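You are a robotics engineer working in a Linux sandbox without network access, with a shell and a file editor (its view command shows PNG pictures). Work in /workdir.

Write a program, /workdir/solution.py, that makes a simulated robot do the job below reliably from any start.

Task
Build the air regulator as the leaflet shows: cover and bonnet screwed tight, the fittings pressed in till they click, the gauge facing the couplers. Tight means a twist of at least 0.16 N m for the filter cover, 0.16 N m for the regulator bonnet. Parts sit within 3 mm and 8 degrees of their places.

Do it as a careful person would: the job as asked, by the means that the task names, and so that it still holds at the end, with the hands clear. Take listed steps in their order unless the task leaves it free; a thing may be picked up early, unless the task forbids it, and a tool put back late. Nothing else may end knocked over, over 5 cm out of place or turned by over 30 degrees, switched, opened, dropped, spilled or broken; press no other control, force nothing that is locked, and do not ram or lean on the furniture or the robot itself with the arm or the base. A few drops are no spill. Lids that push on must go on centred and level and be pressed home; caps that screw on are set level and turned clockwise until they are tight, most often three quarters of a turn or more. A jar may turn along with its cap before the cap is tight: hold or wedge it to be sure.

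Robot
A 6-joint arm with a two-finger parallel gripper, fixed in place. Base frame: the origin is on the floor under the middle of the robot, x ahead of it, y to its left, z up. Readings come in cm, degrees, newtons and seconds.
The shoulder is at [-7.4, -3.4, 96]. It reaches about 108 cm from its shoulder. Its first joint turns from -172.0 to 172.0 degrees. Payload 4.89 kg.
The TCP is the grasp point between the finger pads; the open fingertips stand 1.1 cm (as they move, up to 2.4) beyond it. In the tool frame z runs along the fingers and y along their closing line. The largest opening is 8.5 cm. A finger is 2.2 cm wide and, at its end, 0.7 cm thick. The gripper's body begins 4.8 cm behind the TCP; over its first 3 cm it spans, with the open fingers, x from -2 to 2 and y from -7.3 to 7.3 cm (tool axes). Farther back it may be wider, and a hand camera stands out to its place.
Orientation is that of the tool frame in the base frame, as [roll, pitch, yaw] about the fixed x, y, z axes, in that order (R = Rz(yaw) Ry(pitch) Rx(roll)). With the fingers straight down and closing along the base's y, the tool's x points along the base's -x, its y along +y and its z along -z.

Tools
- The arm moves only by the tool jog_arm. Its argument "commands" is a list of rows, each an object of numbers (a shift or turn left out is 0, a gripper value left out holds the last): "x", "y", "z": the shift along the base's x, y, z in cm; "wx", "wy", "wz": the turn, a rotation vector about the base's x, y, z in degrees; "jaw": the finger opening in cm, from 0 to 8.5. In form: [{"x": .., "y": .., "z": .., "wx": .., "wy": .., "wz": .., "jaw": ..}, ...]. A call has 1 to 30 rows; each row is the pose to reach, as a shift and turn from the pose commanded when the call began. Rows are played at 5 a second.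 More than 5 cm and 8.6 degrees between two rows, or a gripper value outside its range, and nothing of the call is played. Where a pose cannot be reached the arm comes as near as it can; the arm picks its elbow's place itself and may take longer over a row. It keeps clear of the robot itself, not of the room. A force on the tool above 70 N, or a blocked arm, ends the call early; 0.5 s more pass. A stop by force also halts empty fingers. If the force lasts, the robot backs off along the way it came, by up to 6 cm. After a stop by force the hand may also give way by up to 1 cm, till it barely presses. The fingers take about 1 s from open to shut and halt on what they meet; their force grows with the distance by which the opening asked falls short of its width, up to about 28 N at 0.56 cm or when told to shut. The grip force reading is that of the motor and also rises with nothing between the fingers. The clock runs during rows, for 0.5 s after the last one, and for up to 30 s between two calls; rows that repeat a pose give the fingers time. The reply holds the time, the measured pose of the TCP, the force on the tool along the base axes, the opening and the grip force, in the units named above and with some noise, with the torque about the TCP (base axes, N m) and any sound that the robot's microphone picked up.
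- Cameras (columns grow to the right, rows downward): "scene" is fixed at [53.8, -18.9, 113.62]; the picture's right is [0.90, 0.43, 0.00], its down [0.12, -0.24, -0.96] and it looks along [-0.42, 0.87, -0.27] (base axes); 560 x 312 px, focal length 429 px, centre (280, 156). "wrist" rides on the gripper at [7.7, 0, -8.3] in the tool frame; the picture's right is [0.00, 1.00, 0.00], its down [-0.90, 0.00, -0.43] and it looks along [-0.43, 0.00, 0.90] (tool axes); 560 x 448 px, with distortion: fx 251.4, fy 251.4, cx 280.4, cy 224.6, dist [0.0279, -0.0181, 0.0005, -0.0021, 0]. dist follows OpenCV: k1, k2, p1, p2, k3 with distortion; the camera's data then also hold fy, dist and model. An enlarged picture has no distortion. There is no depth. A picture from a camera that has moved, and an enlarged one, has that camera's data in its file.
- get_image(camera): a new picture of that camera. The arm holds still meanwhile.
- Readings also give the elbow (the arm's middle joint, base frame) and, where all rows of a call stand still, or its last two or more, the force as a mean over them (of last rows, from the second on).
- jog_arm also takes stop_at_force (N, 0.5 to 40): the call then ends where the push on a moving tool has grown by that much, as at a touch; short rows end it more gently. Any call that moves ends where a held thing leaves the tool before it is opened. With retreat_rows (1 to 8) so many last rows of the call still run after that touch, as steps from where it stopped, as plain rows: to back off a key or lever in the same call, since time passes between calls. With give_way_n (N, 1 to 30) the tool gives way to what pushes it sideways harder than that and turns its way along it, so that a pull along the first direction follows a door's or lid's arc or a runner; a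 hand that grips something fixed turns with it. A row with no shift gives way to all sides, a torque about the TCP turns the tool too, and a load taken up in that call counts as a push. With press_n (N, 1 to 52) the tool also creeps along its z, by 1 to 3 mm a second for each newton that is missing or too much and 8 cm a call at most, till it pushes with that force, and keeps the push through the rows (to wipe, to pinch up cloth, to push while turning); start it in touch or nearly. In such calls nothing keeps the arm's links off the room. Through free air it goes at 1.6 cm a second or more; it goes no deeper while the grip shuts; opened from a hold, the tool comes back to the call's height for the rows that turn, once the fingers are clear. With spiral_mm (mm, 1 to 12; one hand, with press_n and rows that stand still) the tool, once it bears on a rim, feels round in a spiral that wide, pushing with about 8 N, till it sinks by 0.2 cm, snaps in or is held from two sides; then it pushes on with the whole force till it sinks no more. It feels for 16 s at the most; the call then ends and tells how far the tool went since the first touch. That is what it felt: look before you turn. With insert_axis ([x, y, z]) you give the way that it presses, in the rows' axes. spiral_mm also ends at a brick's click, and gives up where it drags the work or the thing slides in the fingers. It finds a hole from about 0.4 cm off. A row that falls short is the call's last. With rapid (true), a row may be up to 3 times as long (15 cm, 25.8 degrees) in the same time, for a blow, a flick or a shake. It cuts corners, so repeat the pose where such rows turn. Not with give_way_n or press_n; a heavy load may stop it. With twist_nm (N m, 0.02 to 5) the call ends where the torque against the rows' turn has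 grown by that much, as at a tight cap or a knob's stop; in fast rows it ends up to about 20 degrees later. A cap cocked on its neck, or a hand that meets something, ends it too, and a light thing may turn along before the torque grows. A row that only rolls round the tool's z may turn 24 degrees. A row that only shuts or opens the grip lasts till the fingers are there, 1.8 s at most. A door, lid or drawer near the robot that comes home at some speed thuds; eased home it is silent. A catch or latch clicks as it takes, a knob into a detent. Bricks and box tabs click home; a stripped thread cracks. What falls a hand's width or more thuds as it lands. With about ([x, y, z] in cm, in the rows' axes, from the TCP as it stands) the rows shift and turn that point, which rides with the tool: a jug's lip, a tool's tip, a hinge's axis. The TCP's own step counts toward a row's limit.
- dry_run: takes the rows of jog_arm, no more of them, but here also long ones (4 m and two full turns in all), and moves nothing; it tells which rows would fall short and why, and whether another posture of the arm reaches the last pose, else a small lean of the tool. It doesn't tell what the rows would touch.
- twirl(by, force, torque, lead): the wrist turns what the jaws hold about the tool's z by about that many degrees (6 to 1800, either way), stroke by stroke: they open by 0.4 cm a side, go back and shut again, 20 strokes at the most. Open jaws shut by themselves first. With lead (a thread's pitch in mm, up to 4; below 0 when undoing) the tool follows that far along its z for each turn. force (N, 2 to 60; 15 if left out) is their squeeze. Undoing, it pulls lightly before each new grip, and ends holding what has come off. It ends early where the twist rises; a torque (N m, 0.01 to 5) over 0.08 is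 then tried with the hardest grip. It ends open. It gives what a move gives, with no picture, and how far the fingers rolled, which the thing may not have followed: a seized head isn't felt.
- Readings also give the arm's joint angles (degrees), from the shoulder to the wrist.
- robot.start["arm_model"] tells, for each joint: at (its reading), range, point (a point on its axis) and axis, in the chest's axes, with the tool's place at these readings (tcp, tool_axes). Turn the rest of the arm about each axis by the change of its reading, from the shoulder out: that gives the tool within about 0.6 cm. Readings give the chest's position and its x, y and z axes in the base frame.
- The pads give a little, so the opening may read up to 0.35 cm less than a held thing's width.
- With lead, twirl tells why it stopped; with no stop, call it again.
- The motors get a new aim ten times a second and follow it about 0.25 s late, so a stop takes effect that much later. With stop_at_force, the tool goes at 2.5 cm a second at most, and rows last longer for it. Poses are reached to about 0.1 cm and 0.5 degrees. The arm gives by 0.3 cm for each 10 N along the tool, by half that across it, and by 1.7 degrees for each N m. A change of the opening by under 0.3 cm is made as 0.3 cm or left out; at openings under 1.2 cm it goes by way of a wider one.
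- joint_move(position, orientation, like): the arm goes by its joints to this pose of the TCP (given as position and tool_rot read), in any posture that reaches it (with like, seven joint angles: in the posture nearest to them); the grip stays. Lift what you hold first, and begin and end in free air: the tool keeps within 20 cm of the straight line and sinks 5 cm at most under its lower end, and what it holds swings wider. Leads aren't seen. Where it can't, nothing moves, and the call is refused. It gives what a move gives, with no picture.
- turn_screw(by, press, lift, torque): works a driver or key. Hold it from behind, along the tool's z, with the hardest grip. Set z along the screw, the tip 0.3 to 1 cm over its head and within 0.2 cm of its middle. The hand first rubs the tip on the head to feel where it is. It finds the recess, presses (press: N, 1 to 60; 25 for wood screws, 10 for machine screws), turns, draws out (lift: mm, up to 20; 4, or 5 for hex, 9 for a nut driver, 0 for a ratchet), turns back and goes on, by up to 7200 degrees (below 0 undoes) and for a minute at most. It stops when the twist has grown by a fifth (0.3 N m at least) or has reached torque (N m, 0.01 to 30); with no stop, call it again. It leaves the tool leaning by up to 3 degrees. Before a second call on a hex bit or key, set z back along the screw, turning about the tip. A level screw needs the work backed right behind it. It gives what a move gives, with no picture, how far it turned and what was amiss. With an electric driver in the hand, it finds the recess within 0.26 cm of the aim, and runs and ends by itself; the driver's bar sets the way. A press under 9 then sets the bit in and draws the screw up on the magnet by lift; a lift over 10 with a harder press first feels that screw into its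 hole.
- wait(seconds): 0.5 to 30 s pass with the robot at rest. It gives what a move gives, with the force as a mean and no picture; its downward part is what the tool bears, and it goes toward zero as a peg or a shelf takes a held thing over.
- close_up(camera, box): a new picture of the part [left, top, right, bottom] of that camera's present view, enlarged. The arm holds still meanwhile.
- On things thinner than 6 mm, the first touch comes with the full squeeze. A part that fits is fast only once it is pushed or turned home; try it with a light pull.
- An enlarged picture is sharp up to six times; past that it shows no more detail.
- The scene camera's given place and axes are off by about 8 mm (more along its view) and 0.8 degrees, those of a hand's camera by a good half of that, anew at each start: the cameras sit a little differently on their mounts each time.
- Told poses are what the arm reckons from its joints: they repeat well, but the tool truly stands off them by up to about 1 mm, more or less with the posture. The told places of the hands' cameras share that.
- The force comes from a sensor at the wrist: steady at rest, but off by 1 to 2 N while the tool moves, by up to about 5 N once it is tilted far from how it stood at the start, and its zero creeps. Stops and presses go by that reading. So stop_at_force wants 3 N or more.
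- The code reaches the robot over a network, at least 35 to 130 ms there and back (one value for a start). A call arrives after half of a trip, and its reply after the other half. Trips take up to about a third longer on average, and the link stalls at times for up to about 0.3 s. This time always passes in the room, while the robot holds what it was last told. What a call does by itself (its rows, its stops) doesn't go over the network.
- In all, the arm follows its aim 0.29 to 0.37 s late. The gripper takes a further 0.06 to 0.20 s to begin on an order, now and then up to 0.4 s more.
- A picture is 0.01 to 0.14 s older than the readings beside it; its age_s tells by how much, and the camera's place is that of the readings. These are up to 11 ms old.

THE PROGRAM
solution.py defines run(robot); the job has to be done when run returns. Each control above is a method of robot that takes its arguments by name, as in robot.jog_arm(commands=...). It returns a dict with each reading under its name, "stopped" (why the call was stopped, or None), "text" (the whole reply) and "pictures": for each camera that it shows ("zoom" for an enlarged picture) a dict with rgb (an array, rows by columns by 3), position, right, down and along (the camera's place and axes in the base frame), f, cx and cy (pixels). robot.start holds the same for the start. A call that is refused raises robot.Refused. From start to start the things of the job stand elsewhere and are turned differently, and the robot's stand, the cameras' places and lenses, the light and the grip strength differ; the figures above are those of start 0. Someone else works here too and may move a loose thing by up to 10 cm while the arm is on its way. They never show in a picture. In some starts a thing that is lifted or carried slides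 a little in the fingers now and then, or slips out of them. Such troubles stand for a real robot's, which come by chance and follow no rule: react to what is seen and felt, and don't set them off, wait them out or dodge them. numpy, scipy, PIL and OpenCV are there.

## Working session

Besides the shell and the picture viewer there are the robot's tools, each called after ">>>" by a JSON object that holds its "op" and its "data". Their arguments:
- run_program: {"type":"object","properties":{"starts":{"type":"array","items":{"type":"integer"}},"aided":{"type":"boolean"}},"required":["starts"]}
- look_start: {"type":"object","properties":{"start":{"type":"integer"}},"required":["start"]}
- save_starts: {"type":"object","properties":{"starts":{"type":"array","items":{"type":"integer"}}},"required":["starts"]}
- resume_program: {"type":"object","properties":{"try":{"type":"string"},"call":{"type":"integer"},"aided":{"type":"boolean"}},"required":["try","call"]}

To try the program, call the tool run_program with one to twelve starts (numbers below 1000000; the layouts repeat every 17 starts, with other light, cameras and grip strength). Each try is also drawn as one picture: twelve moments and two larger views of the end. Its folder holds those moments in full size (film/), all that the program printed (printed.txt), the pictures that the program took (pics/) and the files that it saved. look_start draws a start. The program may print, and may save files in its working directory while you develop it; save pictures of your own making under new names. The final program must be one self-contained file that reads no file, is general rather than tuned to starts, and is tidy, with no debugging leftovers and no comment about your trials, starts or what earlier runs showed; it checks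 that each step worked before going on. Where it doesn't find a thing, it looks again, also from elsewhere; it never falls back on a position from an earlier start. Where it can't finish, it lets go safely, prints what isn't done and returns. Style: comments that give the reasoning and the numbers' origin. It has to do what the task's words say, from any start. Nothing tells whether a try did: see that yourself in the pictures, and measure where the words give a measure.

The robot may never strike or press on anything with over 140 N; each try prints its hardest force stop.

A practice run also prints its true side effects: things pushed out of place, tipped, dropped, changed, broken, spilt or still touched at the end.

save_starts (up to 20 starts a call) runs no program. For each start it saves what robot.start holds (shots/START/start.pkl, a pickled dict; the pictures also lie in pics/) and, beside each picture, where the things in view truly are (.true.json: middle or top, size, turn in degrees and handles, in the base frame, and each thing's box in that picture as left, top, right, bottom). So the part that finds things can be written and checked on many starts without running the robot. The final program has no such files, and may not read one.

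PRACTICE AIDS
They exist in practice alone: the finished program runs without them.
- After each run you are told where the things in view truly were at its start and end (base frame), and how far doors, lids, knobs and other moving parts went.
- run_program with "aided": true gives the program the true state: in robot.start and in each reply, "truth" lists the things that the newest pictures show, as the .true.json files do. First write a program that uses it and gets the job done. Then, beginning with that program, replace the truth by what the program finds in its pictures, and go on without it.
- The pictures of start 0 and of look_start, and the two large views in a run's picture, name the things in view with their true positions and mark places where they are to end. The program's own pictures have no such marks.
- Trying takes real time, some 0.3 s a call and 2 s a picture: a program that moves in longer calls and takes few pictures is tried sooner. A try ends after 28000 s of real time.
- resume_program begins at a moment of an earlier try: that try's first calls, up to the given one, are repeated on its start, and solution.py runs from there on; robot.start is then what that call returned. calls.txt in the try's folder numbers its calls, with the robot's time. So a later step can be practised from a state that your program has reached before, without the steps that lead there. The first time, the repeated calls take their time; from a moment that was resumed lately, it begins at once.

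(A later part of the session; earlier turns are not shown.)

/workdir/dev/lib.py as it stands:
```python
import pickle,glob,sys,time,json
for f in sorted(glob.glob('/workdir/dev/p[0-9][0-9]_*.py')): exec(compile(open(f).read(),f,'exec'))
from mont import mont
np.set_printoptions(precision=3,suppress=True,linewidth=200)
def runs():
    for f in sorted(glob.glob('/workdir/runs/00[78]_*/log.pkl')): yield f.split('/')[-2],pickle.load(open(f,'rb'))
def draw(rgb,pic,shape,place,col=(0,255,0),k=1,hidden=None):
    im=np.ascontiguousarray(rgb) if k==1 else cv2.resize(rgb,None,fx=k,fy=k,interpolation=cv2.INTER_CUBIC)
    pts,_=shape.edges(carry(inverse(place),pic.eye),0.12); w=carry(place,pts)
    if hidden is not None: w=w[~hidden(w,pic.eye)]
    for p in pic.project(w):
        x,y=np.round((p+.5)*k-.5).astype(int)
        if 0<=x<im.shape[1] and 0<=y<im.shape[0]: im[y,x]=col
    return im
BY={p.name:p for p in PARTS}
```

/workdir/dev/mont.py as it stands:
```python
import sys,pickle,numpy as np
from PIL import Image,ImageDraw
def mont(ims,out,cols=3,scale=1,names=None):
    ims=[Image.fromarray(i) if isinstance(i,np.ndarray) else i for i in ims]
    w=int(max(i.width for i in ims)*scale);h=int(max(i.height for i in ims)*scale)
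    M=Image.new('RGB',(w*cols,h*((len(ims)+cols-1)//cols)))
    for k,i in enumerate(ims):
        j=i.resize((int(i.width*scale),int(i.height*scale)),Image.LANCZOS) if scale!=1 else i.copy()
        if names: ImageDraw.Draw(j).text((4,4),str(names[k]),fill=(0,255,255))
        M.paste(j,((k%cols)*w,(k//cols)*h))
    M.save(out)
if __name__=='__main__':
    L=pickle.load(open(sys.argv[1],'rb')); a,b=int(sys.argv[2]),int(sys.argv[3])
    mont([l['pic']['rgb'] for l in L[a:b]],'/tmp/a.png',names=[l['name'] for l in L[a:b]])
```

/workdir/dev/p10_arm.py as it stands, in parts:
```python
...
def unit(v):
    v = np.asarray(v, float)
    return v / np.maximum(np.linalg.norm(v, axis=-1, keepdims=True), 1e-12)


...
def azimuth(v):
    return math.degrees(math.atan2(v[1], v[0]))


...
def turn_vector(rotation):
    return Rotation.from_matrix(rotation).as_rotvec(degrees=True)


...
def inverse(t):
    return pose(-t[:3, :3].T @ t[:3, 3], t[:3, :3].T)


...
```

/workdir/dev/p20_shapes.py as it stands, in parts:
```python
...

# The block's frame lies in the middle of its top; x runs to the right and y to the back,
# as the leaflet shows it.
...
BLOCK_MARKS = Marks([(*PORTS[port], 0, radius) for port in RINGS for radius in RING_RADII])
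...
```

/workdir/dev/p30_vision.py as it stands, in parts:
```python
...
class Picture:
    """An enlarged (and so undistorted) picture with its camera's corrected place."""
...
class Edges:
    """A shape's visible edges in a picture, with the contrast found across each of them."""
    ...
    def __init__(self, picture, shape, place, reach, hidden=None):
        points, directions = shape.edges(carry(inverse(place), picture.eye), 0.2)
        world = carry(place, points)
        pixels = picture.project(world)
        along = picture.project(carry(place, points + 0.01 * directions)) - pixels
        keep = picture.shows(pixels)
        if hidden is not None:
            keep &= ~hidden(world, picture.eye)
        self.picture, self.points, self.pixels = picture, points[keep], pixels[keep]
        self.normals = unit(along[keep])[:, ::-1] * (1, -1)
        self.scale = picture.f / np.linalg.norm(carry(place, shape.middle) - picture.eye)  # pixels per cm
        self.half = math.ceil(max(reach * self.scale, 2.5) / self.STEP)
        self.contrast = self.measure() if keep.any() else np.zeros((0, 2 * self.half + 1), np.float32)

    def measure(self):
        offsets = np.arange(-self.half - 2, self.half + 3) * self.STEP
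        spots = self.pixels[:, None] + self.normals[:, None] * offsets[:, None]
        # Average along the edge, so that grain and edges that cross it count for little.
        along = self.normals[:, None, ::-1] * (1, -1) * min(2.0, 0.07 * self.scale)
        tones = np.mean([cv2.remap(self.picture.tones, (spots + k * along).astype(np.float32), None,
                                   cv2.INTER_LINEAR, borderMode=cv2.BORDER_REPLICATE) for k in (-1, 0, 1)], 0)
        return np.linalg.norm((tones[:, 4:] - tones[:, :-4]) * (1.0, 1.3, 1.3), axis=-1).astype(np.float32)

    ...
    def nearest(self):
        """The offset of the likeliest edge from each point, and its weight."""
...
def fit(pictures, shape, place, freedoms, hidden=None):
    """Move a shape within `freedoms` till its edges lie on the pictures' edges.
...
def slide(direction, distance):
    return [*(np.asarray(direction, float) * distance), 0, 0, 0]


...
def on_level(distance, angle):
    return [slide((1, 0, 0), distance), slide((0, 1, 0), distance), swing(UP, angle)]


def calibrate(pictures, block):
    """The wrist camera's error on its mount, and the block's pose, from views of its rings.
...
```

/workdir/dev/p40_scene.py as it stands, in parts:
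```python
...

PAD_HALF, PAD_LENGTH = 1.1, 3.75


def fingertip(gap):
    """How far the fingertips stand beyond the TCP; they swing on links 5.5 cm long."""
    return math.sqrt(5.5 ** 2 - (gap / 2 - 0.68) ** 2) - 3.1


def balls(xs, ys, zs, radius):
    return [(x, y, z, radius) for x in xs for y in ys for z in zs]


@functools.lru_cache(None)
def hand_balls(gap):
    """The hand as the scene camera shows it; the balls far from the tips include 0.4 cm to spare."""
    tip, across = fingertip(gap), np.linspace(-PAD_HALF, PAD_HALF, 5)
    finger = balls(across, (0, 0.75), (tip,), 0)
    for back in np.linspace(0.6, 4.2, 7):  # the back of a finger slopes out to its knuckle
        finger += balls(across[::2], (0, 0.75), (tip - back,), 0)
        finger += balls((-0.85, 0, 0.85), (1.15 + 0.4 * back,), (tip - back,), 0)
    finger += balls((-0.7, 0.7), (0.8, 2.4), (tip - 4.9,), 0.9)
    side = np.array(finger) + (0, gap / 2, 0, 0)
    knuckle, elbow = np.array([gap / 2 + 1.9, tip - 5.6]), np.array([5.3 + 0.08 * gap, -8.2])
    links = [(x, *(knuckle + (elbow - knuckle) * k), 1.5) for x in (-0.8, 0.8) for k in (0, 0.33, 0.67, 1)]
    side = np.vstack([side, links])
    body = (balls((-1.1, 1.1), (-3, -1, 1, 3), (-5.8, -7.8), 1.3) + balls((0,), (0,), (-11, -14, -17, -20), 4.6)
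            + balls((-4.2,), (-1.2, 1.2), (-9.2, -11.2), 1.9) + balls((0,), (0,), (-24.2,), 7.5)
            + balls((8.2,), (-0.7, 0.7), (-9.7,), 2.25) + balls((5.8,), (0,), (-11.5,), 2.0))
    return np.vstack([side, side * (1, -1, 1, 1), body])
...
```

>>> {"op": "run_program", "data": {"starts": [0,1,5,7], "aided": true}}

```text
start 0: the program crashed; ended at 115 s after 72 calls; force stops 0; side effects: none; picture: runs/011_start0/film.png
truly, at the start (base frame, cm): filter element middle [35.2, 72.1, 76.0], turned 110.0 degrees; valve plunger middle [32.9, 65.3, 76.5], turned 16.0 degrees; coil spring middle [41.6, 71.1, 75.5], turned -76.0 degrees; hose nipple middle [9.4, 70.8, 74.9], turned -164.0 degrees; red coupler middle [13.7, 76.9, 75.1], turned 119.0 degrees; yellow coupler middle [-0.3, 71.5, 75.1], turned 148.0 degrees; blue coupler middle [5.5, 58.8, 75.1], turned 26.0 degrees; safety valve middle [26.1, 73.7, 74.9], turned -106.0 degrees; pressure gauge middle [21.1, 48.5, 75.1], turned -109.0 degrees; filter cover middle [22.7, 87.4, 76.1], turned 0.0 degrees; regulator bonnet middle [47.1, 54.2, 75.9], turned -6.0 degrees
truly, at the end (base frame, cm): filter element middle [18.6, 70.7, 78.8], turned 98.0 degrees; valve plunger middle [23.6, 65.7, 77.7], turned -119.0 degrees; coil spring middle [42.0, 71.3, 75.5], turned -75.0 degrees; hose nipple middle [9.4, 70.8, 74.9], turned -164.0 degrees; red coupler middle [13.7, 76.9, 75.1], turned 119.0 degrees; yellow coupler middle [-0.3, 71.5, 75.1], turned 148.0 degrees; blue coupler middle [5.5, 58.8, 75.1], turned 26.0 degrees; safety valve middle [26.1, 73.7, 74.9], turned -106.0 degrees; pressure gauge middle [21.1, 48.5, 75.1], turned -109.0 degrees; filter cover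 middle [22.7, 87.4, 76.1], turned 0.0 degrees; regulator bonnet middle [47.1, 54.2, 75.9], turned -6.0 degrees; regulator block middle [21.9, 64.3, 75.9], turned -45.0 degrees; leaflet middle [40.7, 91.4, 87.3], turned -45.0 degrees; wooden stand middle [36.4, 47.0, 75.1], turned -45.0 degrees; wooden stand middle [4.6, 78.8, 75.1], turned -45.0 degrees
cal 0.029774951998715077 [21.99953934 64.22559034 76.74736674] [22.63518744 65.26045143 76.8       ]
touch 76.8 [ 0.4 -0.5  0.9]
{'name': 'leaflet', 'centre': [40.7, 91.4, 87.3], 'size': [42.0, 19.3, 26.5], 'yaw': -45.0, 'tilt': 0, 'foot_top_z': [74.0, 100.5]}
filter element 391 lean 15 bite 2.13 room 0.55 0.65 grip [-0.76  0.    4.12] [ 0.26  0.   -0.97]
lifted: F[-0.2, -0.8, -0.7] T-0.04 gap 2.4 stop=None  z=2.16
lowered: F[-1.2, -0.6, 0.4] T0.0 gap 2.37 stop=stopped in row 5: the   z=0.84
   truth filter element [-0.24  0.07  0.  ] yaw 98.0 tilt 0 [76.8, 80.8]
filter cover no plan 90
valve plunger 454 lean 0 bite 1.63 room 0.55 1.00 grip [0.   0.   5.51] [ 0.  0. -1.]
lifted: F[0.4, -0.2, -1.5] T-0.03 gap 1.2 stop=None  z=2.21
lowered: F[-0.6, -0.2, 0.1] T0.01 gap 1.2 stop=stopped in row 5: the   z=0.84
   truth valve plunger [-0.15  0.09 -1.6 ] yaw -119.0 tilt 0 [75.2, 80.2]
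coil spring 383 lean 0 bite 2.76 room 0.58 0.35 grip [0.   0.   2.54] [ 0.  0. -1.]
lifted: F[0.2, -0.4, -1.0] T-0.03 gap 1.92 stop=None  z=2.31
Traceback (most recent call last):
  File "solution.py", line 970, in run
    try: go(*setup(robot))
         ~~^^^^^^^^^^^^^^^
  File "solution.py", line 978, in go
    g=setin(robot,H,part,(0,15),level,entry,deep)
  File "solution.py", line 964, in setin
    H.travel(shifted(t,UP*(entry-level+1.5))); inhand(H)
    ~~~~~~~~^^^^^^^^^^^^^^^^^^^^^^^^^^^^^^^^^
  File "solution.py", line 775, in travel
    raise Trouble("stopped on the way: " + stopped)
<run_path>.Trouble: stopped on the way: stopped in row 4: the held thing left the tool; the commanded pose is now the measured one

start 1: the program ran to its end; ended at 383 s after 156 calls; force stops 0; side effects: none; picture: runs/011_start1/film.png
truly, at the start (base frame, cm): filter element middle [44.8, 53.5, 76.0], turned 35.0 degrees; valve plunger middle [79.0, 7.5, 76.5], turned 119.0 degrees; coil spring middle [51.8, 4.2, 75.5], turned -79.0 degrees; hose nipple middle [64.3, 58.7, 74.9], turned -84.0 degrees; red coupler middle [74.1, 44.8, 75.1], turned 136.0 degrees; yellow coupler middle [71.1, 28.3, 75.1], turned -60.0 degrees; blue coupler middle [69.8, -4.6, 75.1], turned -92.0 degrees; safety valve middle [48.1, 10.8, 74.9], turned 153.0 degrees; pressure gauge middle [76.5, 17.3, 75.1], turned 111.0 degrees; filter cover middle [75.4, 36.5, 76.1], turned -116.0 degrees; regulator bonnet middle [45.7, -3.3, 75.9], turned 130.0 degrees; wooden stand middle [59.0, 2.5, 75.1], turned -90.0 degrees; regulator block middle [61.0, 25.0, 75.9], turned -90.0 degrees
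truly, at the end (base frame, cm): hose nipple middle [64.3, 58.7, 74.9], turned -84.0 degrees; red coupler middle [74.1, 44.8, 75.1], turned 136.0 degrees; yellow coupler middle [71.1, 28.3, 75.1], turned -60.0 degrees; blue coupler middle [69.8, -4.6, 75.1], turned -92.0 degrees; safety valve middle [48.1, 10.8, 74.9], turned 153.0 degrees; pressure gauge middle [76.5, 17.3, 75.1], turned 111.0 degrees; filter cover middle [63.6, 31.9, 79.5], turned 3.0 degrees; regulator bonnet middle [63.2, 24.9, 80.1], turned -73.0 degrees; regulator block middle [61.1, 25.2, 75.9], turned -93.0 degrees; wooden stand middle [59.0, 2.5, 75.1], turned -90.0 degrees; wooden stand middle [59.0, 47.5, 75.1], turned -90.0 degrees; leaflet middle [96.1, 21.0, 87.3], turned -95.0 degrees
5 grip [0.   0.   3.17] [ 0.  0. -1.]
lifted: F[0.2, -0.5, -0.4] T-0.01 gap 1.97 stop=None  z=2.30
lowered: F[-0.3, -0.1, -0.4] T0.01 gap 1.97 stop=stopped in row 5: the   z=3.26
   truth coil spring [ 0.02 -0.28  1.28] yaw -151.0 tilt 0 [78.0, 81.0]
regulator bonnet 180 lean 40 bite 2.82 room 0.55 1.00 grip [ 2.25 -0.    3.05] [-0.77 -0.   -0.64]
lifted: F[0.2, 0.9, -1.2] T-0.06 gap 3.81 stop=None  z=4.14
lowered: F[1.2, 0.1, -1.1] T0.09 gap 3.81 stop=stopped in row 21: the  z=0.80
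   truth regulator bonnet [ 0.02 -0.18  0.53] yaw 162.0 tilt 0 [77.3, 83.7]
turn 0 z 0.07 yaw -80: F[-5.3, -1.7, 5.6] T0.07 gap 3.75 stop=None 
turn 1 z 0.05 yaw -120: F[-4.7, -1.4, 3.0] T0.04 gap 3.75 stop=None 
turn 2 z 0.03 yaw -160: F[-7.4, -0.9, 5.4] T0.05 gap 3.75 stop=None 
turn 3 z 0.00 yaw 160: F[-4.8, 1.8, 3.0] T0.06 gap 3.75 stop=None 
turn 4 z -0.02 yaw 120: F[-5.3, 1.3, 5.4] T0.05 gap 3.75 stop=None 
turn 5 z -0.04 yaw 80: F[-1.6, 1.8, 4.2] T0.06 gap 3.75 stop=None 
   truth regulator bonnet [ 0.02 -0.08  0.43] yaw -78.0 tilt 0 [77.2, 83.6]
turn 0 z -0.18 yaw -80: F[-6.5, -2.6, 4.3] T0.08 gap 3.75 stop=None 
turn 1 z -0.20 yaw -120: F[-7.1, -0.3, 4.2] T0.08 gap 3.75 stop=None 
turn 2 z -0.22 yaw -160: F[-4.8, 2.0, 2.6] T0.07 gap 3.75 stop=None 
turn 3 z -0.23 yaw 160: F[-3.6, 5.0, 2.7] T0.04 gap 3.75 stop=None 
turn 4 z -0.23 yaw 120: F[0.5, 6.2, 3.3] T0.07 gap 3.75 stop=None 
turn 5 z -0.26 yaw 80: F[3.5, 4.5, 2.4] T0.07 gap 3.75 stop=None 
   truth regulator bonnet [0.22 0.22 0.33] yaw 43.0 tilt 0 [77.1, 83.5]
turn 0 z -0.47 yaw -80: F[3.9, 2.7, 5.7] T0.06 gap 3.75 stop=None 
turn 1 z -0.50 yaw -120: F[4.5, 0.7, 3.2] T0.06 gap 3.75 stop=None 
turn 2 z -0.49 yaw -160: F[7.4, -0.7, 2.3] T0.05 gap 3.75 stop=None 
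turn 3 z -0.52 yaw 160: F[3.7, -6.9, 5.1] T0.08 gap 3.75 stop=None 
turn 4 z -0.52 yaw 120: F[0.7, -7.2, 4.3] T0.06 gap 3.75 stop=None 
turn 5 z -0.56 yaw 80: F[-1.7, -6.0, 4.7] T0.06 gap 3.75 stop=None 
   truth regulator bonnet [ 0.32 -0.08  0.23] yaw 163.0 tilt 0 [77.0, 83.4]
turn 0 z -0.57 yaw -80: F[-2.5, -3.1, 4.6] T0.06 gap 3.81 stop=None 
turn 1 z -0.62 yaw -120: F[0.9, -5.1, 4.2] T0.05 gap 3.81 stop=None 
turn 2 z -0.64 yaw -160: F[1.8, -7.0, 5.5] T0.06 gap 3.81 stop=None 
turn 3 z -0.66 yaw 160: F[1.4, -7.1, 3.7] T0.06 gap 3.81 stop=None 
turn 4 z -0.66 yaw 120: F[0.2, -6.0, 2.2] T0.05 gap 3.81 stop=None 
turn 5 z -0.67 yaw 80: F[-1.2, -7.7, 5.2] T0.06 gap 3.81 stop=None 
   truth regulator bonnet [-0.08  0.12  0.13] yaw -73.0 tilt 0 [76.9, 83.3]

start 5: the program ran to its end; ended at 249 s after 135 calls; force stops 0; side effects: none; picture: runs/011_start5/film.png
truly, at the start (base frame, cm): filter element middle [37.8, 42.7, 76.0], turned 30.0 degrees; valve plunger middle [40.1, 64.9, 76.5], turned 163.0 degrees; coil spring middle [60.8, 25.7, 75.5], turned -32.0 degrees; hose nipple middle [40.1, 84.2, 75.0], turned -38.0 degrees; red coupler middle [8.2, 72.5, 75.1], turned 89.0 degrees; yellow coupler middle [27.5, 48.3, 75.1], turned -101.0 degrees; blue coupler middle [59.0, 44.2, 75.1], turned -35.0 degrees; safety valve middle [42.6, 35.4, 74.9], turned -173.0 degrees; pressure gauge middle [57.9, 53.1, 75.1], turned -140.0 degrees; filter cover middle [32.0, 75.3, 76.1], turned 50.0 degrees; regulator bonnet middle [50.0, 63.9, 75.9], turned 141.0 degrees; wooden stand middle [22.3, 68.2, 75.1], turned -45.0 degrees; regulator block middle [39.6, 53.7, 75.9], turned -45.0 degrees
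truly, at the end (base frame, cm): filter element middle [36.4, 59.9, 78.8], turned -109.0 degrees; hose nipple middle [40.1, 84.2, 75.0], turned -38.0 degrees; red coupler middle [8.2, 72.5, 75.1], turned 89.0 degrees; yellow coupler middle [27.5, 48.3, 75.1], turned -101.0 degrees; blue coupler middle [59.0, 44.2, 75.1], turned -35.0 degrees; safety valve middle [42.6, 35.4, 74.9], turned -173.0 degrees; pressure gauge middle [57.9, 53.1, 75.1], turned -140.0 degrees; filter cover middle [32.0, 75.3, 76.1], turned 50.0 degrees; regulator bonnet middle [41.3, 54.9, 80.1], turned 164.0 degrees; regulator block middle [39.7, 53.6, 75.9], turned -45.0 degrees; wooden stand middle [54.1, 36.4, 75.1], turned -45.0 degrees; wooden stand middle [22.3, 68.2, 75.1], turned -45.0 degrees; leaflet middle [58.2, 82.0, 87.3], turned -52.0 degrees
0.   0.   2.49] [ 0.  0. -1.]
lifted: F[-0.3, 0.4, -1.1] T-0.01 gap 1.91 stop=None  z=2.37
lowered: F[-0.5, 0.3, 0.8] T0.01 gap 1.91 stop=stopped in row 15: the  z=1.34
   truth coil spring [-0.13  0.04  1.3 ] yaw -28.0 tilt 0 [78.0, 81.0]
regulator bonnet 162 lean -40 bite 2.63 room 0.55 1.00 grip [-2.7   0.    3.43] [ 0.77  0.   -0.64]
lifted: F[-1.3, -2.3, -1.5] T0.21 gap 3.8 stop=None  z=4.07
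lowered: F[4.2, -0.1, -1.8] T-0.23 gap 3.8 stop=stopped in row 22: the  z=0.62
   truth regulator bonnet [-0.06  0.11  0.55] yaw 45.0 tilt 0 [77.3, 83.7]
turn 0 z 0.05 yaw -35: F[-0.7, -0.7, 5.3] T0.04 gap 3.76 stop=None 
turn 1 z 0.04 yaw -75: F[-0.9, -0.3, 2.8] T0.05 gap 3.76 stop=None 
turn 2 z 0.01 yaw -115: F[-3.2, -1.4, 3.4] T0.05 gap 3.76 stop=None 
turn 3 z 0.00 yaw -155: F[-3.1, 2.2, 2.6] T0.05 gap 3.76 stop=None 
turn 4 z -0.03 yaw 165: F[-2.9, 2.0, 2.6] T0.05 gap 3.76 stop=None 
turn 5 z -0.04 yaw 125: F[-3.8, 1.5, 4.9] T0.04 gap 3.76 stop=None 
   truth regulator bonnet [0.01 0.04 0.45] yaw 164.0 tilt 0 [77.2, 83.6]
turn 0 z -0.16 yaw -35: F[-1.2, 2.0, 4.2] T0.04 gap 3.76 stop=None 
turn 1 z -0.19 yaw -75: F[-2.7, 2.3, 4.0] T0.04 gap 3.76 stop=None 
turn 2 z -0.20 yaw -115: F[-4.8, 1.3, 4.1] T0.06 gap 3.76 stop=None 
turn 3 z -0.20 yaw -155: F[-4.8, 3.5, 1.5] T0.03 gap 3.76 stop=None 
turn 4 z -0.22 yaw 165: F[-4.2, 4.0, 3.3] T0.04 gap 3.76 stop=None 
turn 5 z -0.25 yaw 125: F[-2.9, 2.3, 4.5] T0.05 gap 3.76 stop=None 
   truth regulator bonnet [ 0.09 -0.03  0.35] yaw -76.0 tilt 0 [77.1, 83.5]
turn 0 z -0.34 yaw -35: F[-0.7, -0.6, 4.0] T0.04 gap 3.76 stop=None 
turn 1 z -0.35 yaw -75: F[-1.0, 0.1, 2.3] T0.05 gap 3.76 stop=None 
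turn 2 z -0.36 yaw -115: F[-3.7, -0.4, 3.4] T0.05 gap 3.76 stop=None 
turn 3 z -0.41 yaw -155: F[-3.6, 0.2, 5.4] T0.05 gap 3.76 stop=None 
turn 4 z -0.43 yaw 165: F[-3.7, 2.1, 4.2] T0.04 gap 3.76 stop=None 
turn 5 z -0.43 yaw 125: F[-3.0, 2.7, 2.9] T0.04 gap 3.76 stop=None 
   truth regulator bonnet [ 0.09 -0.03  0.25] yaw 44.0 tilt 0 [77.0, 83.4]
turn 0 z -0.53 yaw -35: F[-0.4, -0.7, 4.5] T0.04 gap 3.76 stop=None 
turn 1 z -0.55 yaw -75: F[-0.6, -1.2, 3.9] T0.05 gap 3.76 stop=None 
turn 2 z -0.56 yaw -115: F[-0.4, -0.6, 4.1] T0.04 gap 3.76 stop=None 
turn 3 z -0.61 yaw -155: F[-0.8, -0.8, 4.6] T0.04 gap 3.76 stop=None 
turn 4 z -0.63 yaw 165: F[-0.3, -0.6, 2.2] T0.03 gap 3.76 stop=None 
turn 5 z -0.64 yaw 125: F[0.1, -0.4, 4.4] T0.02 gap 3.76 stop=None 
   truth regulator bonnet [ 0.09 -0.03  0.15] yaw 164.0 tilt 0 [76.9, 83.3]

start 7: the program ran to its end; ended at 358 s after 156 calls; force stops 0; side effects: none; picture: runs/011_start7/film.png
truly, at the start (base frame, cm): filter element middle [75.8, 27.8, 76.0], turned -136.0 degrees; valve plunger middle [46.4, 36.2, 76.5], turned -175.0 degrees; coil spring middle [64.1, 25.1, 75.5], turned 5.0 degrees; hose nipple middle [69.0, 33.9, 74.9], turned -162.0 degrees; red coupler middle [75.7, 47.9, 75.1], turned -163.0 degrees; yellow coupler middle [64.5, 40.1, 75.1], turned -117.0 degrees; blue coupler middle [69.2, 16.4, 75.1], turned -5.0 degrees; safety valve middle [44.0, 19.8, 74.9], turned 144.0 degrees; pressure gauge middle [64.4, 5.7, 75.1], turned -123.0 degrees; filter cover middle [73.6, 41.1, 76.1], turned -42.0 degrees; regulator bonnet middle [74.1, 8.8, 75.9], turned 7.0 degrees; regulator block middle [56.0, 25.0, 75.9], turned -90.0 degrees; wooden stand middle [54.0, 2.5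, 75.1], turned -90.0 degrees; leaflet middle [91.5, 22.6, 87.3], turned -93.0 degrees; wooden stand middle [54.0, 47.5, 75.1], turned -90.0 degrees
truly, at the end (base frame, cm): hose nipple middle [69.0, 33.9, 74.9], turned -162.0 degrees; red coupler middle [75.7, 47.9, 75.1], turned -163.0 degrees; yellow coupler middle [64.5, 40.1, 75.1], turned -117.0 degrees; blue coupler middle [69.2, 16.4, 75.1], turned -5.0 degrees; safety valve middle [44.0, 19.8, 74.9], turned 144.0 degrees; pressure gauge middle [64.4, 5.7, 75.1], turned -123.0 degrees; filter cover middle [58.3, 31.9, 79.5], turned -175.0 degrees; regulator bonnet middle [58.0, 24.9, 80.1], turned -32.0 degrees; regulator block middle [55.9, 25.1, 75.9], turned -92.0 degrees; wooden stand middle [54.0, 2.5, 75.1], turned -90.0 degrees; wooden stand middle [54.0, 47.5, 75.1], turned -90.0 degrees; leaflet middle [91.5, 22.6, 87.3], turned -93.0 degrees
.58 0.35 grip [-0.38 -0.    2.73] [ 0.26  0.   -0.97]
lifted: F[-1.2, 0.4, -0.7] T0.02 gap 1.91 stop=None  z=2.30
lowered: F[-0.9, 0.8, 0.3] T0.02 gap 1.91 stop=stopped in row 15: the  z=1.29
   truth coil spring [ 0.01 -0.09  1.26] yaw -25.0 tilt 0 [78.0, 81.0]
regulator bonnet 85 lean 30 bite 2.44 room 0.56 1.00 grip [ 2.54 -0.    2.63] [-0.87 -0.   -0.5 ]
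lifted: F[-1.7, 0.8, -1.0] T0.06 gap 3.8 stop=None  z=4.15
lowered: F[1.1, -0.1, 1.2] T0.2 gap 3.8 stop=stopped in row 20: the  z=0.91
   truth regulator bonnet [-0.09 -0.09  0.51] yaw -152.0 tilt 0 [77.3, 83.7]
turn 0 z 0.03 yaw -80: F[-4.5, -4.3, 3.3] T0.08 gap 3.75 stop=None 
turn 1 z -0.01 yaw -120: F[-5.7, -1.0, 3.1] T0.06 gap 3.75 stop=None 
turn 2 z -0.03 yaw -160: F[-5.8, -1.7, 2.8] T0.04 gap 3.75 stop=None 
turn 3 z -0.04 yaw 160: F[-5.5, 3.4, 3.0] T0.04 gap 3.75 stop=None 
turn 4 z -0.04 yaw 120: F[-2.8, 5.1, 2.3] T0.05 gap 3.75 stop=None 
turn 5 z -0.07 yaw 80: F[0.3, 5.6, 1.1] T0.03 gap 3.75 stop=None 
   truth regulator bonnet [0.01 0.11 0.41] yaw -32.0 tilt 0 [77.2, 83.6]
turn 0 z -0.13 yaw -81: F[2.2, 5.0, 3.2] T0.04 gap 3.75 stop=None 
turn 1 z -0.15 yaw -120: F[2.4, 5.2, 3.1] T0.05 gap 3.75 stop=None 
turn 2 z -0.18 yaw -160: F[2.6, 6.3, 3.3] T0.04 gap 3.75 stop=None 
turn 3 z -0.20 yaw 160: F[4.4, 6.1, -0.1] T0.0 gap 3.75 stop=None 
turn 4 z -0.22 yaw 120: F[0.4, 3.5, 4.0] T0.02 gap 3.75 stop=None 
turn 5 z -0.23 yaw 80: F[1.4, 3.6, 4.4] T0.03 gap 3.75 stop=None 
   truth regulator bonnet [0.11 0.01 0.31] yaw 88.0 tilt 0 [77.1, 83.5]
turn 0 z -0.31 yaw -80: F[3.5, 5.7, 4.2] T0.03 gap 3.75 stop=None 
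turn 1 z -0.33 yaw -120: F[4.9, 2.5, 2.8] T0.03 gap 3.75 stop=None 
turn 2 z -0.38 yaw -160: F[4.7, -2.1, 5.6] T0.05 gap 3.75 stop=None 
turn 3 z -0.39 yaw 160: F[4.9, -0.6, 3.4] T0.05 gap 3.75 stop=None 
turn 4 z -0.39 yaw 120: F[2.3, -2.8, 3.8] T0.02 gap 3.75 stop=None 
turn 5 z -0.42 yaw 80: F[1.4, -5.3, 4.5] T0.02 gap 3.75 stop=None 
   truth regulator bonnet [0.11 0.01 0.21] yaw -152.0 tilt 0 [77.0, 83.4]
turn 0 z -0.65 yaw -80: F[-1.7, -2.2, 3.1] T0.03 gap 3.75 stop=None 
turn 1 z -0.66 yaw -120: F[2.4, -2.3, 2.9] T0.06 gap 3.75 stop=None 
turn 2 z -0.68 yaw -160: F[3.4, -4.2, 4.5] T0.04 gap 3.75 stop=None 
turn 3 z -0.68 yaw 160: F[0.5, -8.0, 5.2] T0.04 gap 3.75 stop=None 
turn 4 z -0.72 yaw 120: F[-2.5, -5.2, 5.6] T0.05 gap 3.75 stop=None 
turn 5 z -0.73 yaw 80: F[-2.6, -6.3, 3.3] T0.06 gap 3.75 stop=None 
   truth regulator bonnet [-0.19 -0.09  0.11] yaw -32.0 tilt 0 [76.9, 83.3]
```

```bash
cd /workdir/runs; for s in 1 7; do head -16 011_start$s/printed.txt | cut -c1-330; done; head -5 011_start5/printed.txt | cut -c1-200
```

```text
cal 0.02428005358730284 [60.99607103 25.05539914 76.72957022] [61.11595592 24.51126399 76.8       ]
touch 76.77 [-0.4  0.  -0.1]
{'name': 'leaflet', 'centre': [96.1, 21.0, 87.3], 'size': [42.0, 19.3, 26.5], 'yaw': -95.0, 'tilt': 0, 'foot_top_z': [74.0, 100.5]}
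filter element 391 lean 15 bite 2.13 room 0.55 0.65 grip [-0.76  0.    4.12] [ 0.26  0.   -0.97]
lifted: F[0.3, 0.0, -1.1] T0.0 gap 2.4 stop=None  z=2.19
lowered: F[-0.3, 0.1, 0.4] T0.03 gap 2.4 stop=stopped in row 8: the   z=0.07
   truth filter element [0.   0.02 0.03] yaw -105.0 tilt 0 [76.8, 80.8]
filter cover 91 lean -40 bite 2.70 room 0.55 1.00 grip [-2.15  0.    2.92] [ 0.77 -0.   -0.64]
lifted: F[0.8, -0.7, -1.1] T0.12 gap 4.21 stop=None  z=4.27
lowered: F[-2.0, 0.2, 1.3] T-0.03 gap 4.21 stop=stopped in row 22: the  z=0.55
   truth filter cover [0.   0.02 0.48] yaw -1.0 tilt 0 [77.3, 82.6]
over: F[-0.1, -0.4, -0.3] T0.02 gap 5.37 stop=None 
twirl -0.03999999999999204 wrist_force: [-0.5, 0.2, -0.1] | mean force: [-0.48, 0.29, -0.14] | wrist_torque: [-0.03, -0.06, 0.02] | finger_gap: 6.16 | fingers rolled: 400.0 | strokes: 4
   truth filter cover [0.   0.02 0.38] yaw -41.0 tilt 0 [77.1, 82.4]
twirl -0.13999999999998636 wrist_force: [0.3, 0.2, -0.2] | mean force: [0.19, 0.06, -0.22] | wrist_torque: [-0.02, 0.05, 0.02] | finger_gap: 6.16 | fingers rolled: 400.0 | strokes: 4
   truth filter cover [0.   0.02 0.18] yaw -80.0 tilt 0 [76.9, 82.2]
cal 0.028819559034442624 [56.01499857 24.94836554 76.80275676] [56.07551714 24.04614795 76.8       ]
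touch 76.78999999999999 [-0.1  0.1  0.7]
{'name': 'leaflet', 'centre': [91.5, 22.6, 87.3], 'size': [42.0, 19.3, 26.5], 'yaw': -93.0, 'tilt': 0, 'foot_top_z': [74.0, 100.5]}
filter element 391 lean 15 bite 2.13 room 0.55 0.65 grip [-0.76  0.    4.12] [ 0.26  0.   -0.97]
lifted: F[0.4, -0.2, 0.1] T-0.02 gap 2.39 stop=None  z=2.23
lowered: F[-0.9, 0.4, 0.4] T0.05 gap 2.39 stop=stopped in row 8: the   z=0.03
   truth filter element [-0.11 -0.02  0.01] yaw 94.0 tilt 0 [76.8, 80.8]
filter cover 114 lean 30 bite 2.34 room 0.56 0.87 grip [1.95 0.   2.24] [-0.87  0.   -0.5 ]
lifted: F[-1.7, 0.7, -1.0] T-0.05 gap 4.21 stop=None  z=4.28
lowered: F[2.1, -0.4, 1.7] T0.17 gap 4.21 stop=stopped in row 20: the  z=0.93
   truth filter cover [-0.11 -0.02  0.46] yaw 180.0 tilt 0 [77.3, 82.6]
over: F[-0.1, -0.1, 0.3] T0.03 gap 5.45 stop=None 
twirl 0.04000000000000625 wrist_force: [0.0, 0.0, -0.1] | mean force: [0.01, 0.04, -0.01] | wrist_torque: [0.0, -0.02, 0.02] | finger_gap: 6.16 | fingers rolled: 400.0 | strokes: 4
   truth filter cover [-0.11 -0.02  0.36] yaw 140.0 tilt 0 [77.1, 82.4]
twirl 0.0 wrist_force: [0.3, 0.0, 0.1] | mean force: [0.14, 0.12, -0.05] | wrist_torque: [0.0, 0.02, 0.02] | finger_gap: 6.16 | fingers rolled: 400.0 | strokes: 4
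   truth filter cover [-0.11 -0.02  0.16] yaw 99.0 tilt 0 [76.9, 82.2]
cal 0.02381161216129305 [39.62395729 53.67466629 76.70803032] [39.79027824 53.03522256 76.8       ]
touch 76.75 [0.2 0.3 0.6]
{'name': 'leaflet', 'centre': [58.2, 82.0, 87.3], 'size': [42.0, 19.3, 26.5], 'yaw': -52.0, 'tilt': 0, 'foot_top_z': [74.0, 100.5]}
filter element 355 lean 0 bite 1.98 room 0.55 0.89 grip [0.   0.   4.23] [ 0.  0. -1.]
lifted: F[0.1, 0.0, -0.6] T-0.01 gap 2.41 stop=None  z=2.26
```

```bash
cd /workdir/dev; cat > v3.py <<'E'
from lib import *
ims=[]
for s in(0,1,5,7):
    L=pickle.load(open(f'../runs/011_start{s}/log.pkl','rb'))
    P=[r['pictures']['zoom']['rgb'] for n,k,r in L if r.get('tag')=='pad']
    ims+=[P[0],P[2],P[4]]
mont(ims,'/tmp/a.png',cols=3,scale=.75)
E
rm -f /tmp/a.png; python v3.py
```

```text
(no output)
```

View /tmp/a.png

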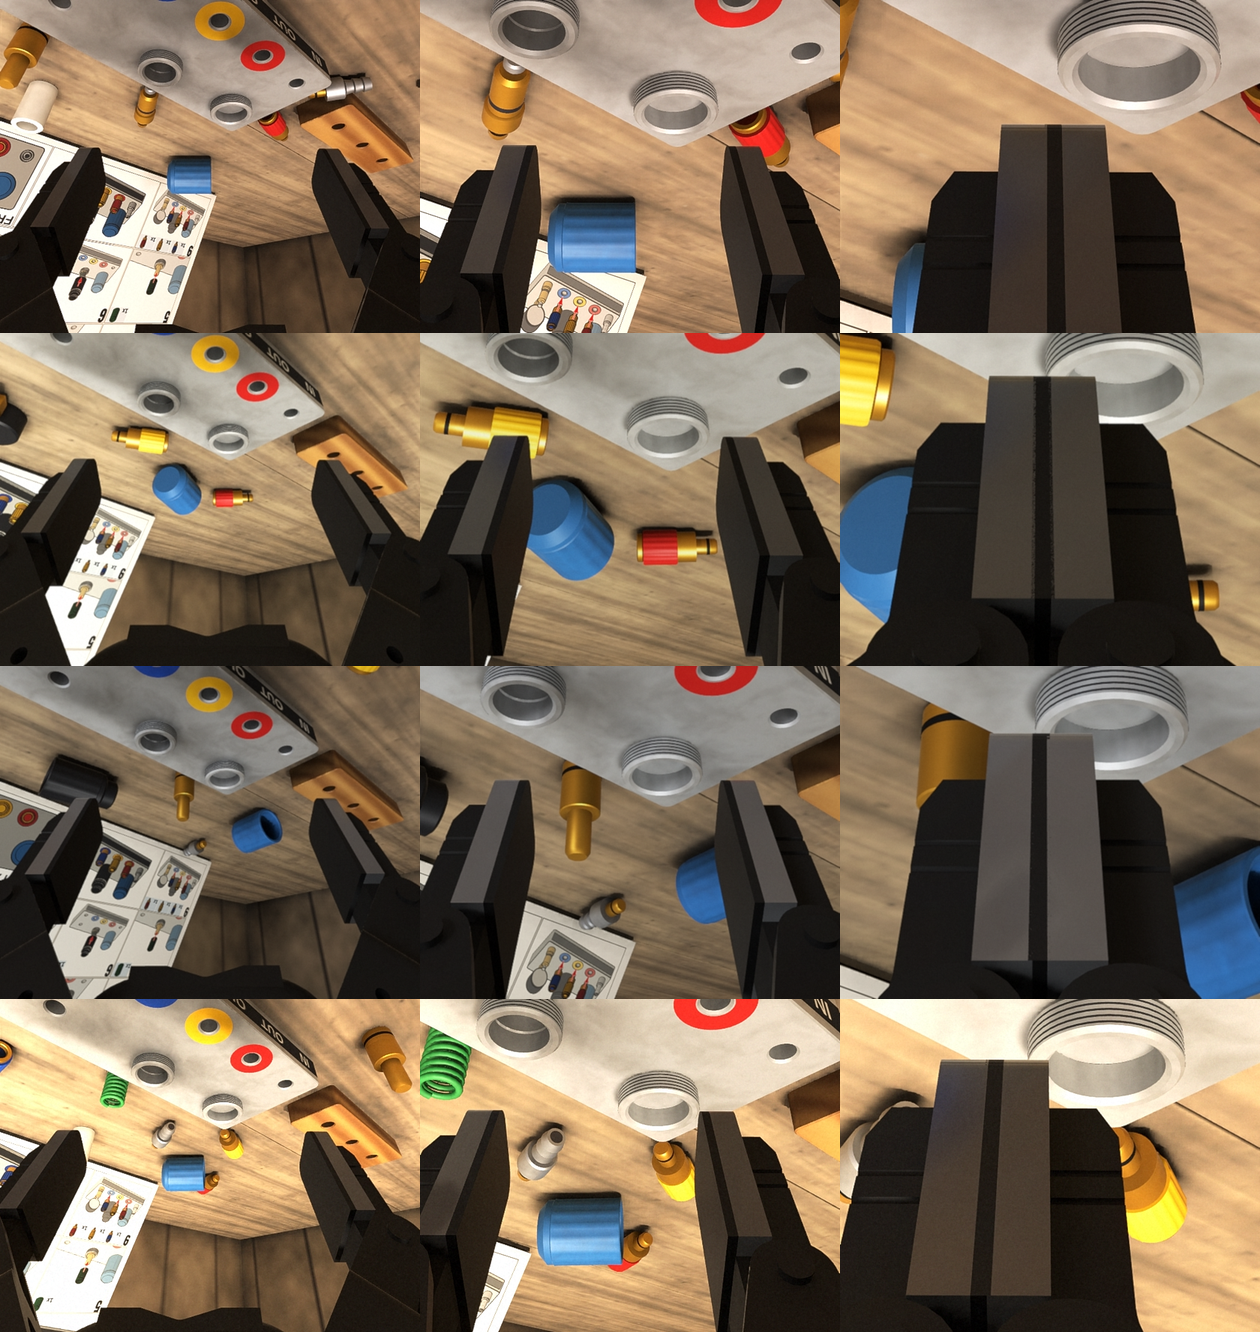

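```bash
cd /workdir/runs; for s in 1 7; do sed -n 17,18p 011_start$s/printed.txt | cut -c1-500; done; cd ../dev; cat > e4.py <<'E'
from lib import *
class Lines:
    def __init__(s,segs):
        s.middle=np.mean([np.add(a,b)/2 for a,b in segs],0); P=[];D=[];s.ids=[]
        for i,(a,b) in enumerate(segs):
            a,b=np.array(a,float),np.array(b,float); n=max(6,int(np.linalg.norm(b-a)/.12)); k=(np.arange(n)[:,None]+1)/(n+1)
            P.append(a+(b-a)*k); D.append(np.tile(unit(b-a),(n,1))); s.ids+=[i]*n
        s.P,s.D,s.ids=np.vstack(P),np.vstack(D),np.array(s.ids)
    def edges(s,eye,sp): return s.P,s.D
def padsegs(gap):
    t=fingertip(gap); S=[]
    for s in(1,-1):
        a,b=s*(gap/2+.1),s*(gap/2+.75)
        S+=[((1.1,a,t),(1.1,a,t-3.75)),((1.1,b,t),(1.1,b,t-3.75)),((1.1,a,t),(1.1,b,t)),((1.1,a,t-3.75),(1.1,b,t-3.75))]
    return S
if __name__=='__main__':
  ims=[]
  for s in(0,1,5,7):
    L=pickle.load(open(f'../runs/011_start{s}/log.pkl','rb'))
    P=[Picture(r['pictures']['zoom']) for n,k,r in L if r.get('tag')=='cal']
    C,B,sp=calibrate(P,L[0][2]['block']); print(s,C[:3,3],turn_vector(C[:3,:3]),B[:3,3],azimuth(B[:3,0]),sp)
    print('  per view',[ (lambda r:((r[0]-B)[:2,3].round(2).tolist(),round(r[1],2)))(fit([p],BLOCK_MARKS,B,on_level(.2,.5))) for p in P])
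    for n,k,r in L:
        if r.get('tag')=='pad':
            p=Picture(r['pictures']['zoom'],C); sh=Lines(padsegs(r['gap'])); T=r['tool']; R=T[:3,:3]
            T2,q=fit([p],sh,T,[slide(R[:,i],.3) for i in range(3)])
            e=Edges(p,sh,T2,.06); o,w=e.nearest()
            print('   gap',r['gap'],(inverse(T)@T2)[:3,3],round(q,2), np.array([np.median(o[sh.ids==i])/e.scale for i in range(8)]) if len(o)==len(sh.ids) else '')
            if s in(0,5) and r['gap']<5: ims.append(draw(r['pictures']['zoom']['rgb'].copy(),p,sh,T2))
  mont(ims,'/tmp/a.png',cols=3,scale=.8)
E
rm -f /tmp/a.png; python e4.py
```

```text
twirl -0.14999999999999147 wrist_force: [0.0, 0.2, -0.7] | mean force: [0.05, 0.28, -0.52] | wrist_torque: [-0.02, 0.02, 0.03] | finger_gap: 6.21 | fingers rolled: 277.0 | strokes: 4 | stopped: the twist at the wrist rose to the torque asked for
   truth filter cover [0.   0.12 0.08] yaw 4.0 tilt 0 [76.8, 82.1]
twirl 0.020000000000010232 wrist_force: [-0.4, -0.2, -0.1] | mean force: [-0.12, 0.13, 0.22] | wrist_torque: [0.02, -0.07, -0.01] | finger_gap: 6.16 | fingers rolled: 281.0 | strokes: 4 | stopped: the twist at the wrist rose to the torque asked for
   truth filter cover [-0.11 -0.02  0.06] yaw -175.0 tilt 0 [76.8, 82.1]
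0 [-0.152 -0.592 -0.159] [ 0.509  0.066 -0.09 ] [22.001 64.224 76.747] -45.192120280242165 0.029656169523847177
  per view [([-0.0, -0.01], 0.75), ([0.03, -0.02], 0.59), ([-0.0, 0.01], 0.74), ([-0.0, -0.0], 0.74), ([-0.01, 0.02], 0.78), ([-0.0, -0.0], 0.72)]
   gap 8.52 [-0.04  -0.1   -0.098] 0.76 [-0.009  0.012 -0.004 -0.007  0.021 -0.009 -0.02   0.013]
   gap 6.03 [ 0.045 -0.169 -0.205] 0.71 [-0.006  0.007 -0.003 -0.008  0.002 -0.023 -0.011  0.007]
   gap 4.05 [-0.003 -0.168 -0.131] 0.7 [-0.008  0.009  0.    -0.034  0.001 -0.02  -0.013 -0.009]
   gap 2.04 [-0.049 -0.167 -0.036] 0.78 
   gap 0.0 [-0.117 -0.257  0.092] 0.54 
1 [-0.05   0.242  0.107] [ 0.258  0.557 -0.264] [60.996 25.055 76.73 ] -90.06462250684622 0.024247358100789224
  per view [([-0.0, 0.0], 0.83), ([-0.0, -0.0], 0.76), ([0.0, 0.01], 0.82), ([0.0, 0.0], 0.89), ([-0.0, -0.03], 0.84), ([-0.01, 0.01], 0.8)]
   gap 8.53 [-0.121 -0.033 -0.152] 0.8 [-0.011  0.015  0.001 -0.021  0.019 -0.017 -0.014 -0.001]
   gap 6.05 [-0.059 -0.101  0.131] 0.71 [-0.009  0.012  0.01  -0.005  0.001 -0.051 -0.029  0.001]
   gap 4.05 [-0.085 -0.101  0.159] 0.72 [-0.009  0.012 -0.059 -0.001 -0.    -0.019  0.001 -0.002]
   gap 2.05 [-0.15   0.043 -0.04 ] 0.72 [-0.    -0.017 -0.004  0.014  0.013 -0.015  0.001 -0.   ]
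   gap 0.0 [ 0.161  0.161 -0.088] 0.5 [-0.058 -0.01   0.041 -0.012 -0.004  0.002 -0.058 -0.005]
5 [-0.024 -0.194 -0.057] [-0.578  0.594 -0.031] [39.624 53.675 76.708] -45.09419535182801 0.02369305176923206
  per view [([-0.01, 0.0], 0.81), ([-0.01, -0.0], 0.75), ([0.0, 0.0], 0.82), ([0.0, -0.01], 0.89), ([-0.0, 0.0], 0.9), ([0.02, -0.0], 0.81)]
   gap 8.51 [ 0.027  0.016 -0.227] 0.68 [-0.    -0.015 -0.024 -0.028  0.015 -0.019 -0.019 -0.037]
   gap 6.04 [-0.006  0.02   0.136] 0.73 [-0.003 -0.001 -0.016 -0.01   0.016 -0.016  0.017 -0.01 ]
   gap 4.03 [-0.195 -0.055  0.092] 0.73 [-0.02   0.02  -0.004 -0.022  0.034 -0.009 -0.004 -0.023]
   gap 2.05 [-0.103 -0.12  -0.009] 0.69 [-0.015  0.014 -0.011 -0.02   0.003 -0.038 -0.005 -0.015]
   gap 0.0 [-0.218  0.121  0.172] 0.52 [-0.057 -0.011  0.012 -0.049  0.    -0.001  0.006 -0.023]
7 [0.456 0.061 0.308] [-0.24   0.271 -0.194] [56.015 24.948 76.803] -90.20832103787446 0.028815609561701573
  per view [([-0.0, -0.0], 0.74), ([-0.02, -0.02], 0.61), ([0.0, 0.01], 0.67), ([-0.0, 0.0], 0.71), ([-0.01, -0.02], 0.75), ([0.0, 0.01], 0.75)]
   gap 8.51 [-0.118 -0.063 -0.177] 0.78 
   gap 6.05 [-0.198 -0.064 -0.03 ] 0.8 
   gap 4.05 [-0.274 -0.062  0.081] 0.86 
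   gap 2.05 [-0.136 -0.124 -0.098] 0.83 
   gap 0.0 [ 0.145  0.174 -0.095] 0.52 [-0.045 -0.017  0.015 -0.021 -0.004  0.002 -0.059 -0.007]
```

```bash
cd /workdir/dev; python - <<'E'
s=open('p30_vision.py').read()
s=s.replace("""        self.contrast = self.measure() if keep.any() else np.zeros((0, 2 * self.half + 1), np.float32)

    def measure(self):""","""        self.contrast = self.measure(shape) if keep.any() else np.zeros((0, 2 * self.half + 1), np.float32)

    def measure(self, shape):""")
s=s.replace("""        return np.linalg.norm((tones[:, 4:] - tones[:, :-4]) * (1.0, 1.3, 1.3), axis=-1).astype(np.float32)""","""        steps = (tones[:, 4:] - tones[:, :-4]).astype(np.float32)
        if isinstance(shape, PadFaces):  # only a step from dark to bright is theirs
            return np.maximum(steps[..., 0], 0)
        return np.linalg.norm(steps * np.float32([1.0, 1.3, 1.3]), axis=-1)""")
open('p30_vision.py','w').write(s)
s=open('p20_shapes.py').read()
s=s.replace("""# The block's frame lies""",'''PAD_HALF, PAD_LENGTH = 1.1, 3.75


def fingertip(gap):
    """How far the fingertips stand beyond the TCP; they swing on links 5.5 cm long."""
    return math.sqrt(5.5 ** 2 - (gap / 2 - 0.68) ** 2) - 3.1


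class PadFaces:
    """The grey sides of the finger pads, in the tool frame, where black borders on them."""

    def __init__(self, gap):
        tip, points, directions = fingertip(gap), [], []
        for side in (1, -1):
            inner, outer = side * (gap / 2 + 0.11), side * (gap / 2 + 0.75)
            corners = np.array([(PAD_HALF, y, tip - back) for y, back in
                                ((inner, 0.2), (inner, PAD_LENGTH), (outer, PAD_LENGTH), (outer, 1.5))])
            for a, b in zip(corners, corners[1:]):
                points.append(np.linspace(a, b, 18)[2:-2])
                directions.append(np.tile(-side * unit(b - a), (14, 1)))
        self.points, self.directions = np.vstack(points), np.vstack(directions)
        self.middle = self.points.mean(0)

    def edges(self, eye, spacing):
        return self.points, self.directions


# The block's frame lies''')
open('p20_shapes.py','w').write(s)
s=open('p40_scene.py').read()
a=s.index('PAD_HALF, PAD_LENGTH ='); b=s.index('def balls')
open('p40_scene.py','w').write(s[:a]+s[b:])
E
cat > e4.py <<'E'
from lib import *
ims=[]
for s in(0,1,5,7):
    L=pickle.load(open(f'../runs/011_start{s}/log.pkl','rb'))
    P=[Picture(r['pictures']['zoom']) for n,k,r in L if r.get('tag')=='cal']
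    C,B,sp=calibrate(P,L[0][2]['block']); print(s)
    for n,k,r in L:
        if r.get('tag')=='pad':
            p=Picture(r['pictures']['zoom'],C); sh=PadFaces(r['gap']); T=r['tool']; R=T[:3,:3]
            T2,q=fit([p],sh,T,[slide(R[:,i],.35) for i in range(3)])
            e=Edges(p,sh,T2,.06); o,w=e.nearest(); d=(inverse(T)@T2)[:3,3]
            print('   gap',r['gap'],d,'perp %.2f ray %.2f'%(d@(.75,0,.66),d@(-.66,0,.75)),round(q,2), np.median(o.reshape(6,-1),1)/e.scale if len(o)==84 else '')
            if s in(0,5) and 1<r['gap']<7: ims.append(draw(r['pictures']['zoom']['rgb'].copy(),p,sh,T2))
mont(ims,'/tmp/a.png',cols=3,scale=.8)
E
rm -f /tmp/a.png; python e4.py
```

```text
0
   gap 8.52 [-0.132  0.358 -0.073] perp -0.15 ray 0.03 0.36 [-0.05  -0.025  0.001 -0.049 -0.034 -0.001]
   gap 6.03 [ 0.346 -0.316  0.347] perp 0.49 ray 0.03 0.3 [-0.001 -0.056 -0.059 -0.054 -0.054  0.001]
   gap 4.05 [-0.334 -0.089  0.146] perp -0.15 ray 0.33 0.39 [-0.    -0.055 -0.057  0.001 -0.013 -0.057]
   gap 2.04 [-0.05   0.002  0.   ] perp -0.04 ray 0.03 0.28 
   gap 0.0 [-0.153  0.387  0.   ] perp -0.11 ray 0.10 0.48 
1
   gap 8.53 [ 0.105 -0.212 -0.372] perp -0.17 ray -0.35 0.32 
   gap 6.05 [ 0.181 -0.238 -0.051] perp 0.10 ray -0.16 0.35 [ 0.    -0.059 -0.063 -0.059 -0.059  0.001]
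   gap 4.05 [ 0.328 -0.256  0.012] perp 0.25 ray -0.21 0.3 [-0.    -0.056 -0.058 -0.056 -0.056  0.002]
   gap 2.05 [ 0.185  0.345 -0.158] perp 0.03 ray -0.24 0.3 
   gap 0.0 [ 0.311 -0.206 -0.352] perp 0.00 ray -0.47 0.21 [ 0.    -0.057 -0.001 -0.057 -0.057 -0.056]
5
   gap 8.51 [ 0.185 -0.235 -0.35 ] perp -0.09 ray -0.38 0.23 [-0.    -0.058 -0.064 -0.058 -0.058  0.001]
   gap 6.04 [ 0.265 -0.259 -0.044] perp 0.17 ray -0.21 0.34 [-0.001 -0.052 -0.056 -0.052 -0.056  0.001]
   gap 4.03 [ 0.444 -0.27   0.053] perp 0.37 ray -0.25 0.3 [ 0.002 -0.057 -0.059 -0.057 -0.057  0.001]
   gap 2.05 [ 0.283  0.335 -0.185] perp 0.09 ray -0.33 0.34 [-0.059  0.002  0.    -0.046 -0.059 -0.059]
   gap 0.0 [0.115 0.13  0.013] perp 0.10 ray -0.07 0.28 [-0.059 -0.005 -0.003  0.    -0.059 -0.058]
7
   gap 8.51 [ 0.098 -0.21  -0.227] perp -0.08 ray -0.23 0.35 
   gap 6.05 [-0.146 -0.108 -0.175] perp -0.23 ray -0.04 0.29 
   gap 4.05 [-0.382 -0.068  0.047] perp -0.26 ray 0.29 0.42 
   gap 2.05 [ 0.049  0.089 -0.05 ] perp 0.00 ray -0.07 0.3 
   gap 0.0 [ 0.12  -0.193 -0.119] perp 0.01 ray -0.17 0.27 [ 0.002 -0.015  0.01  -0.058 -0.019 -0.016]
```

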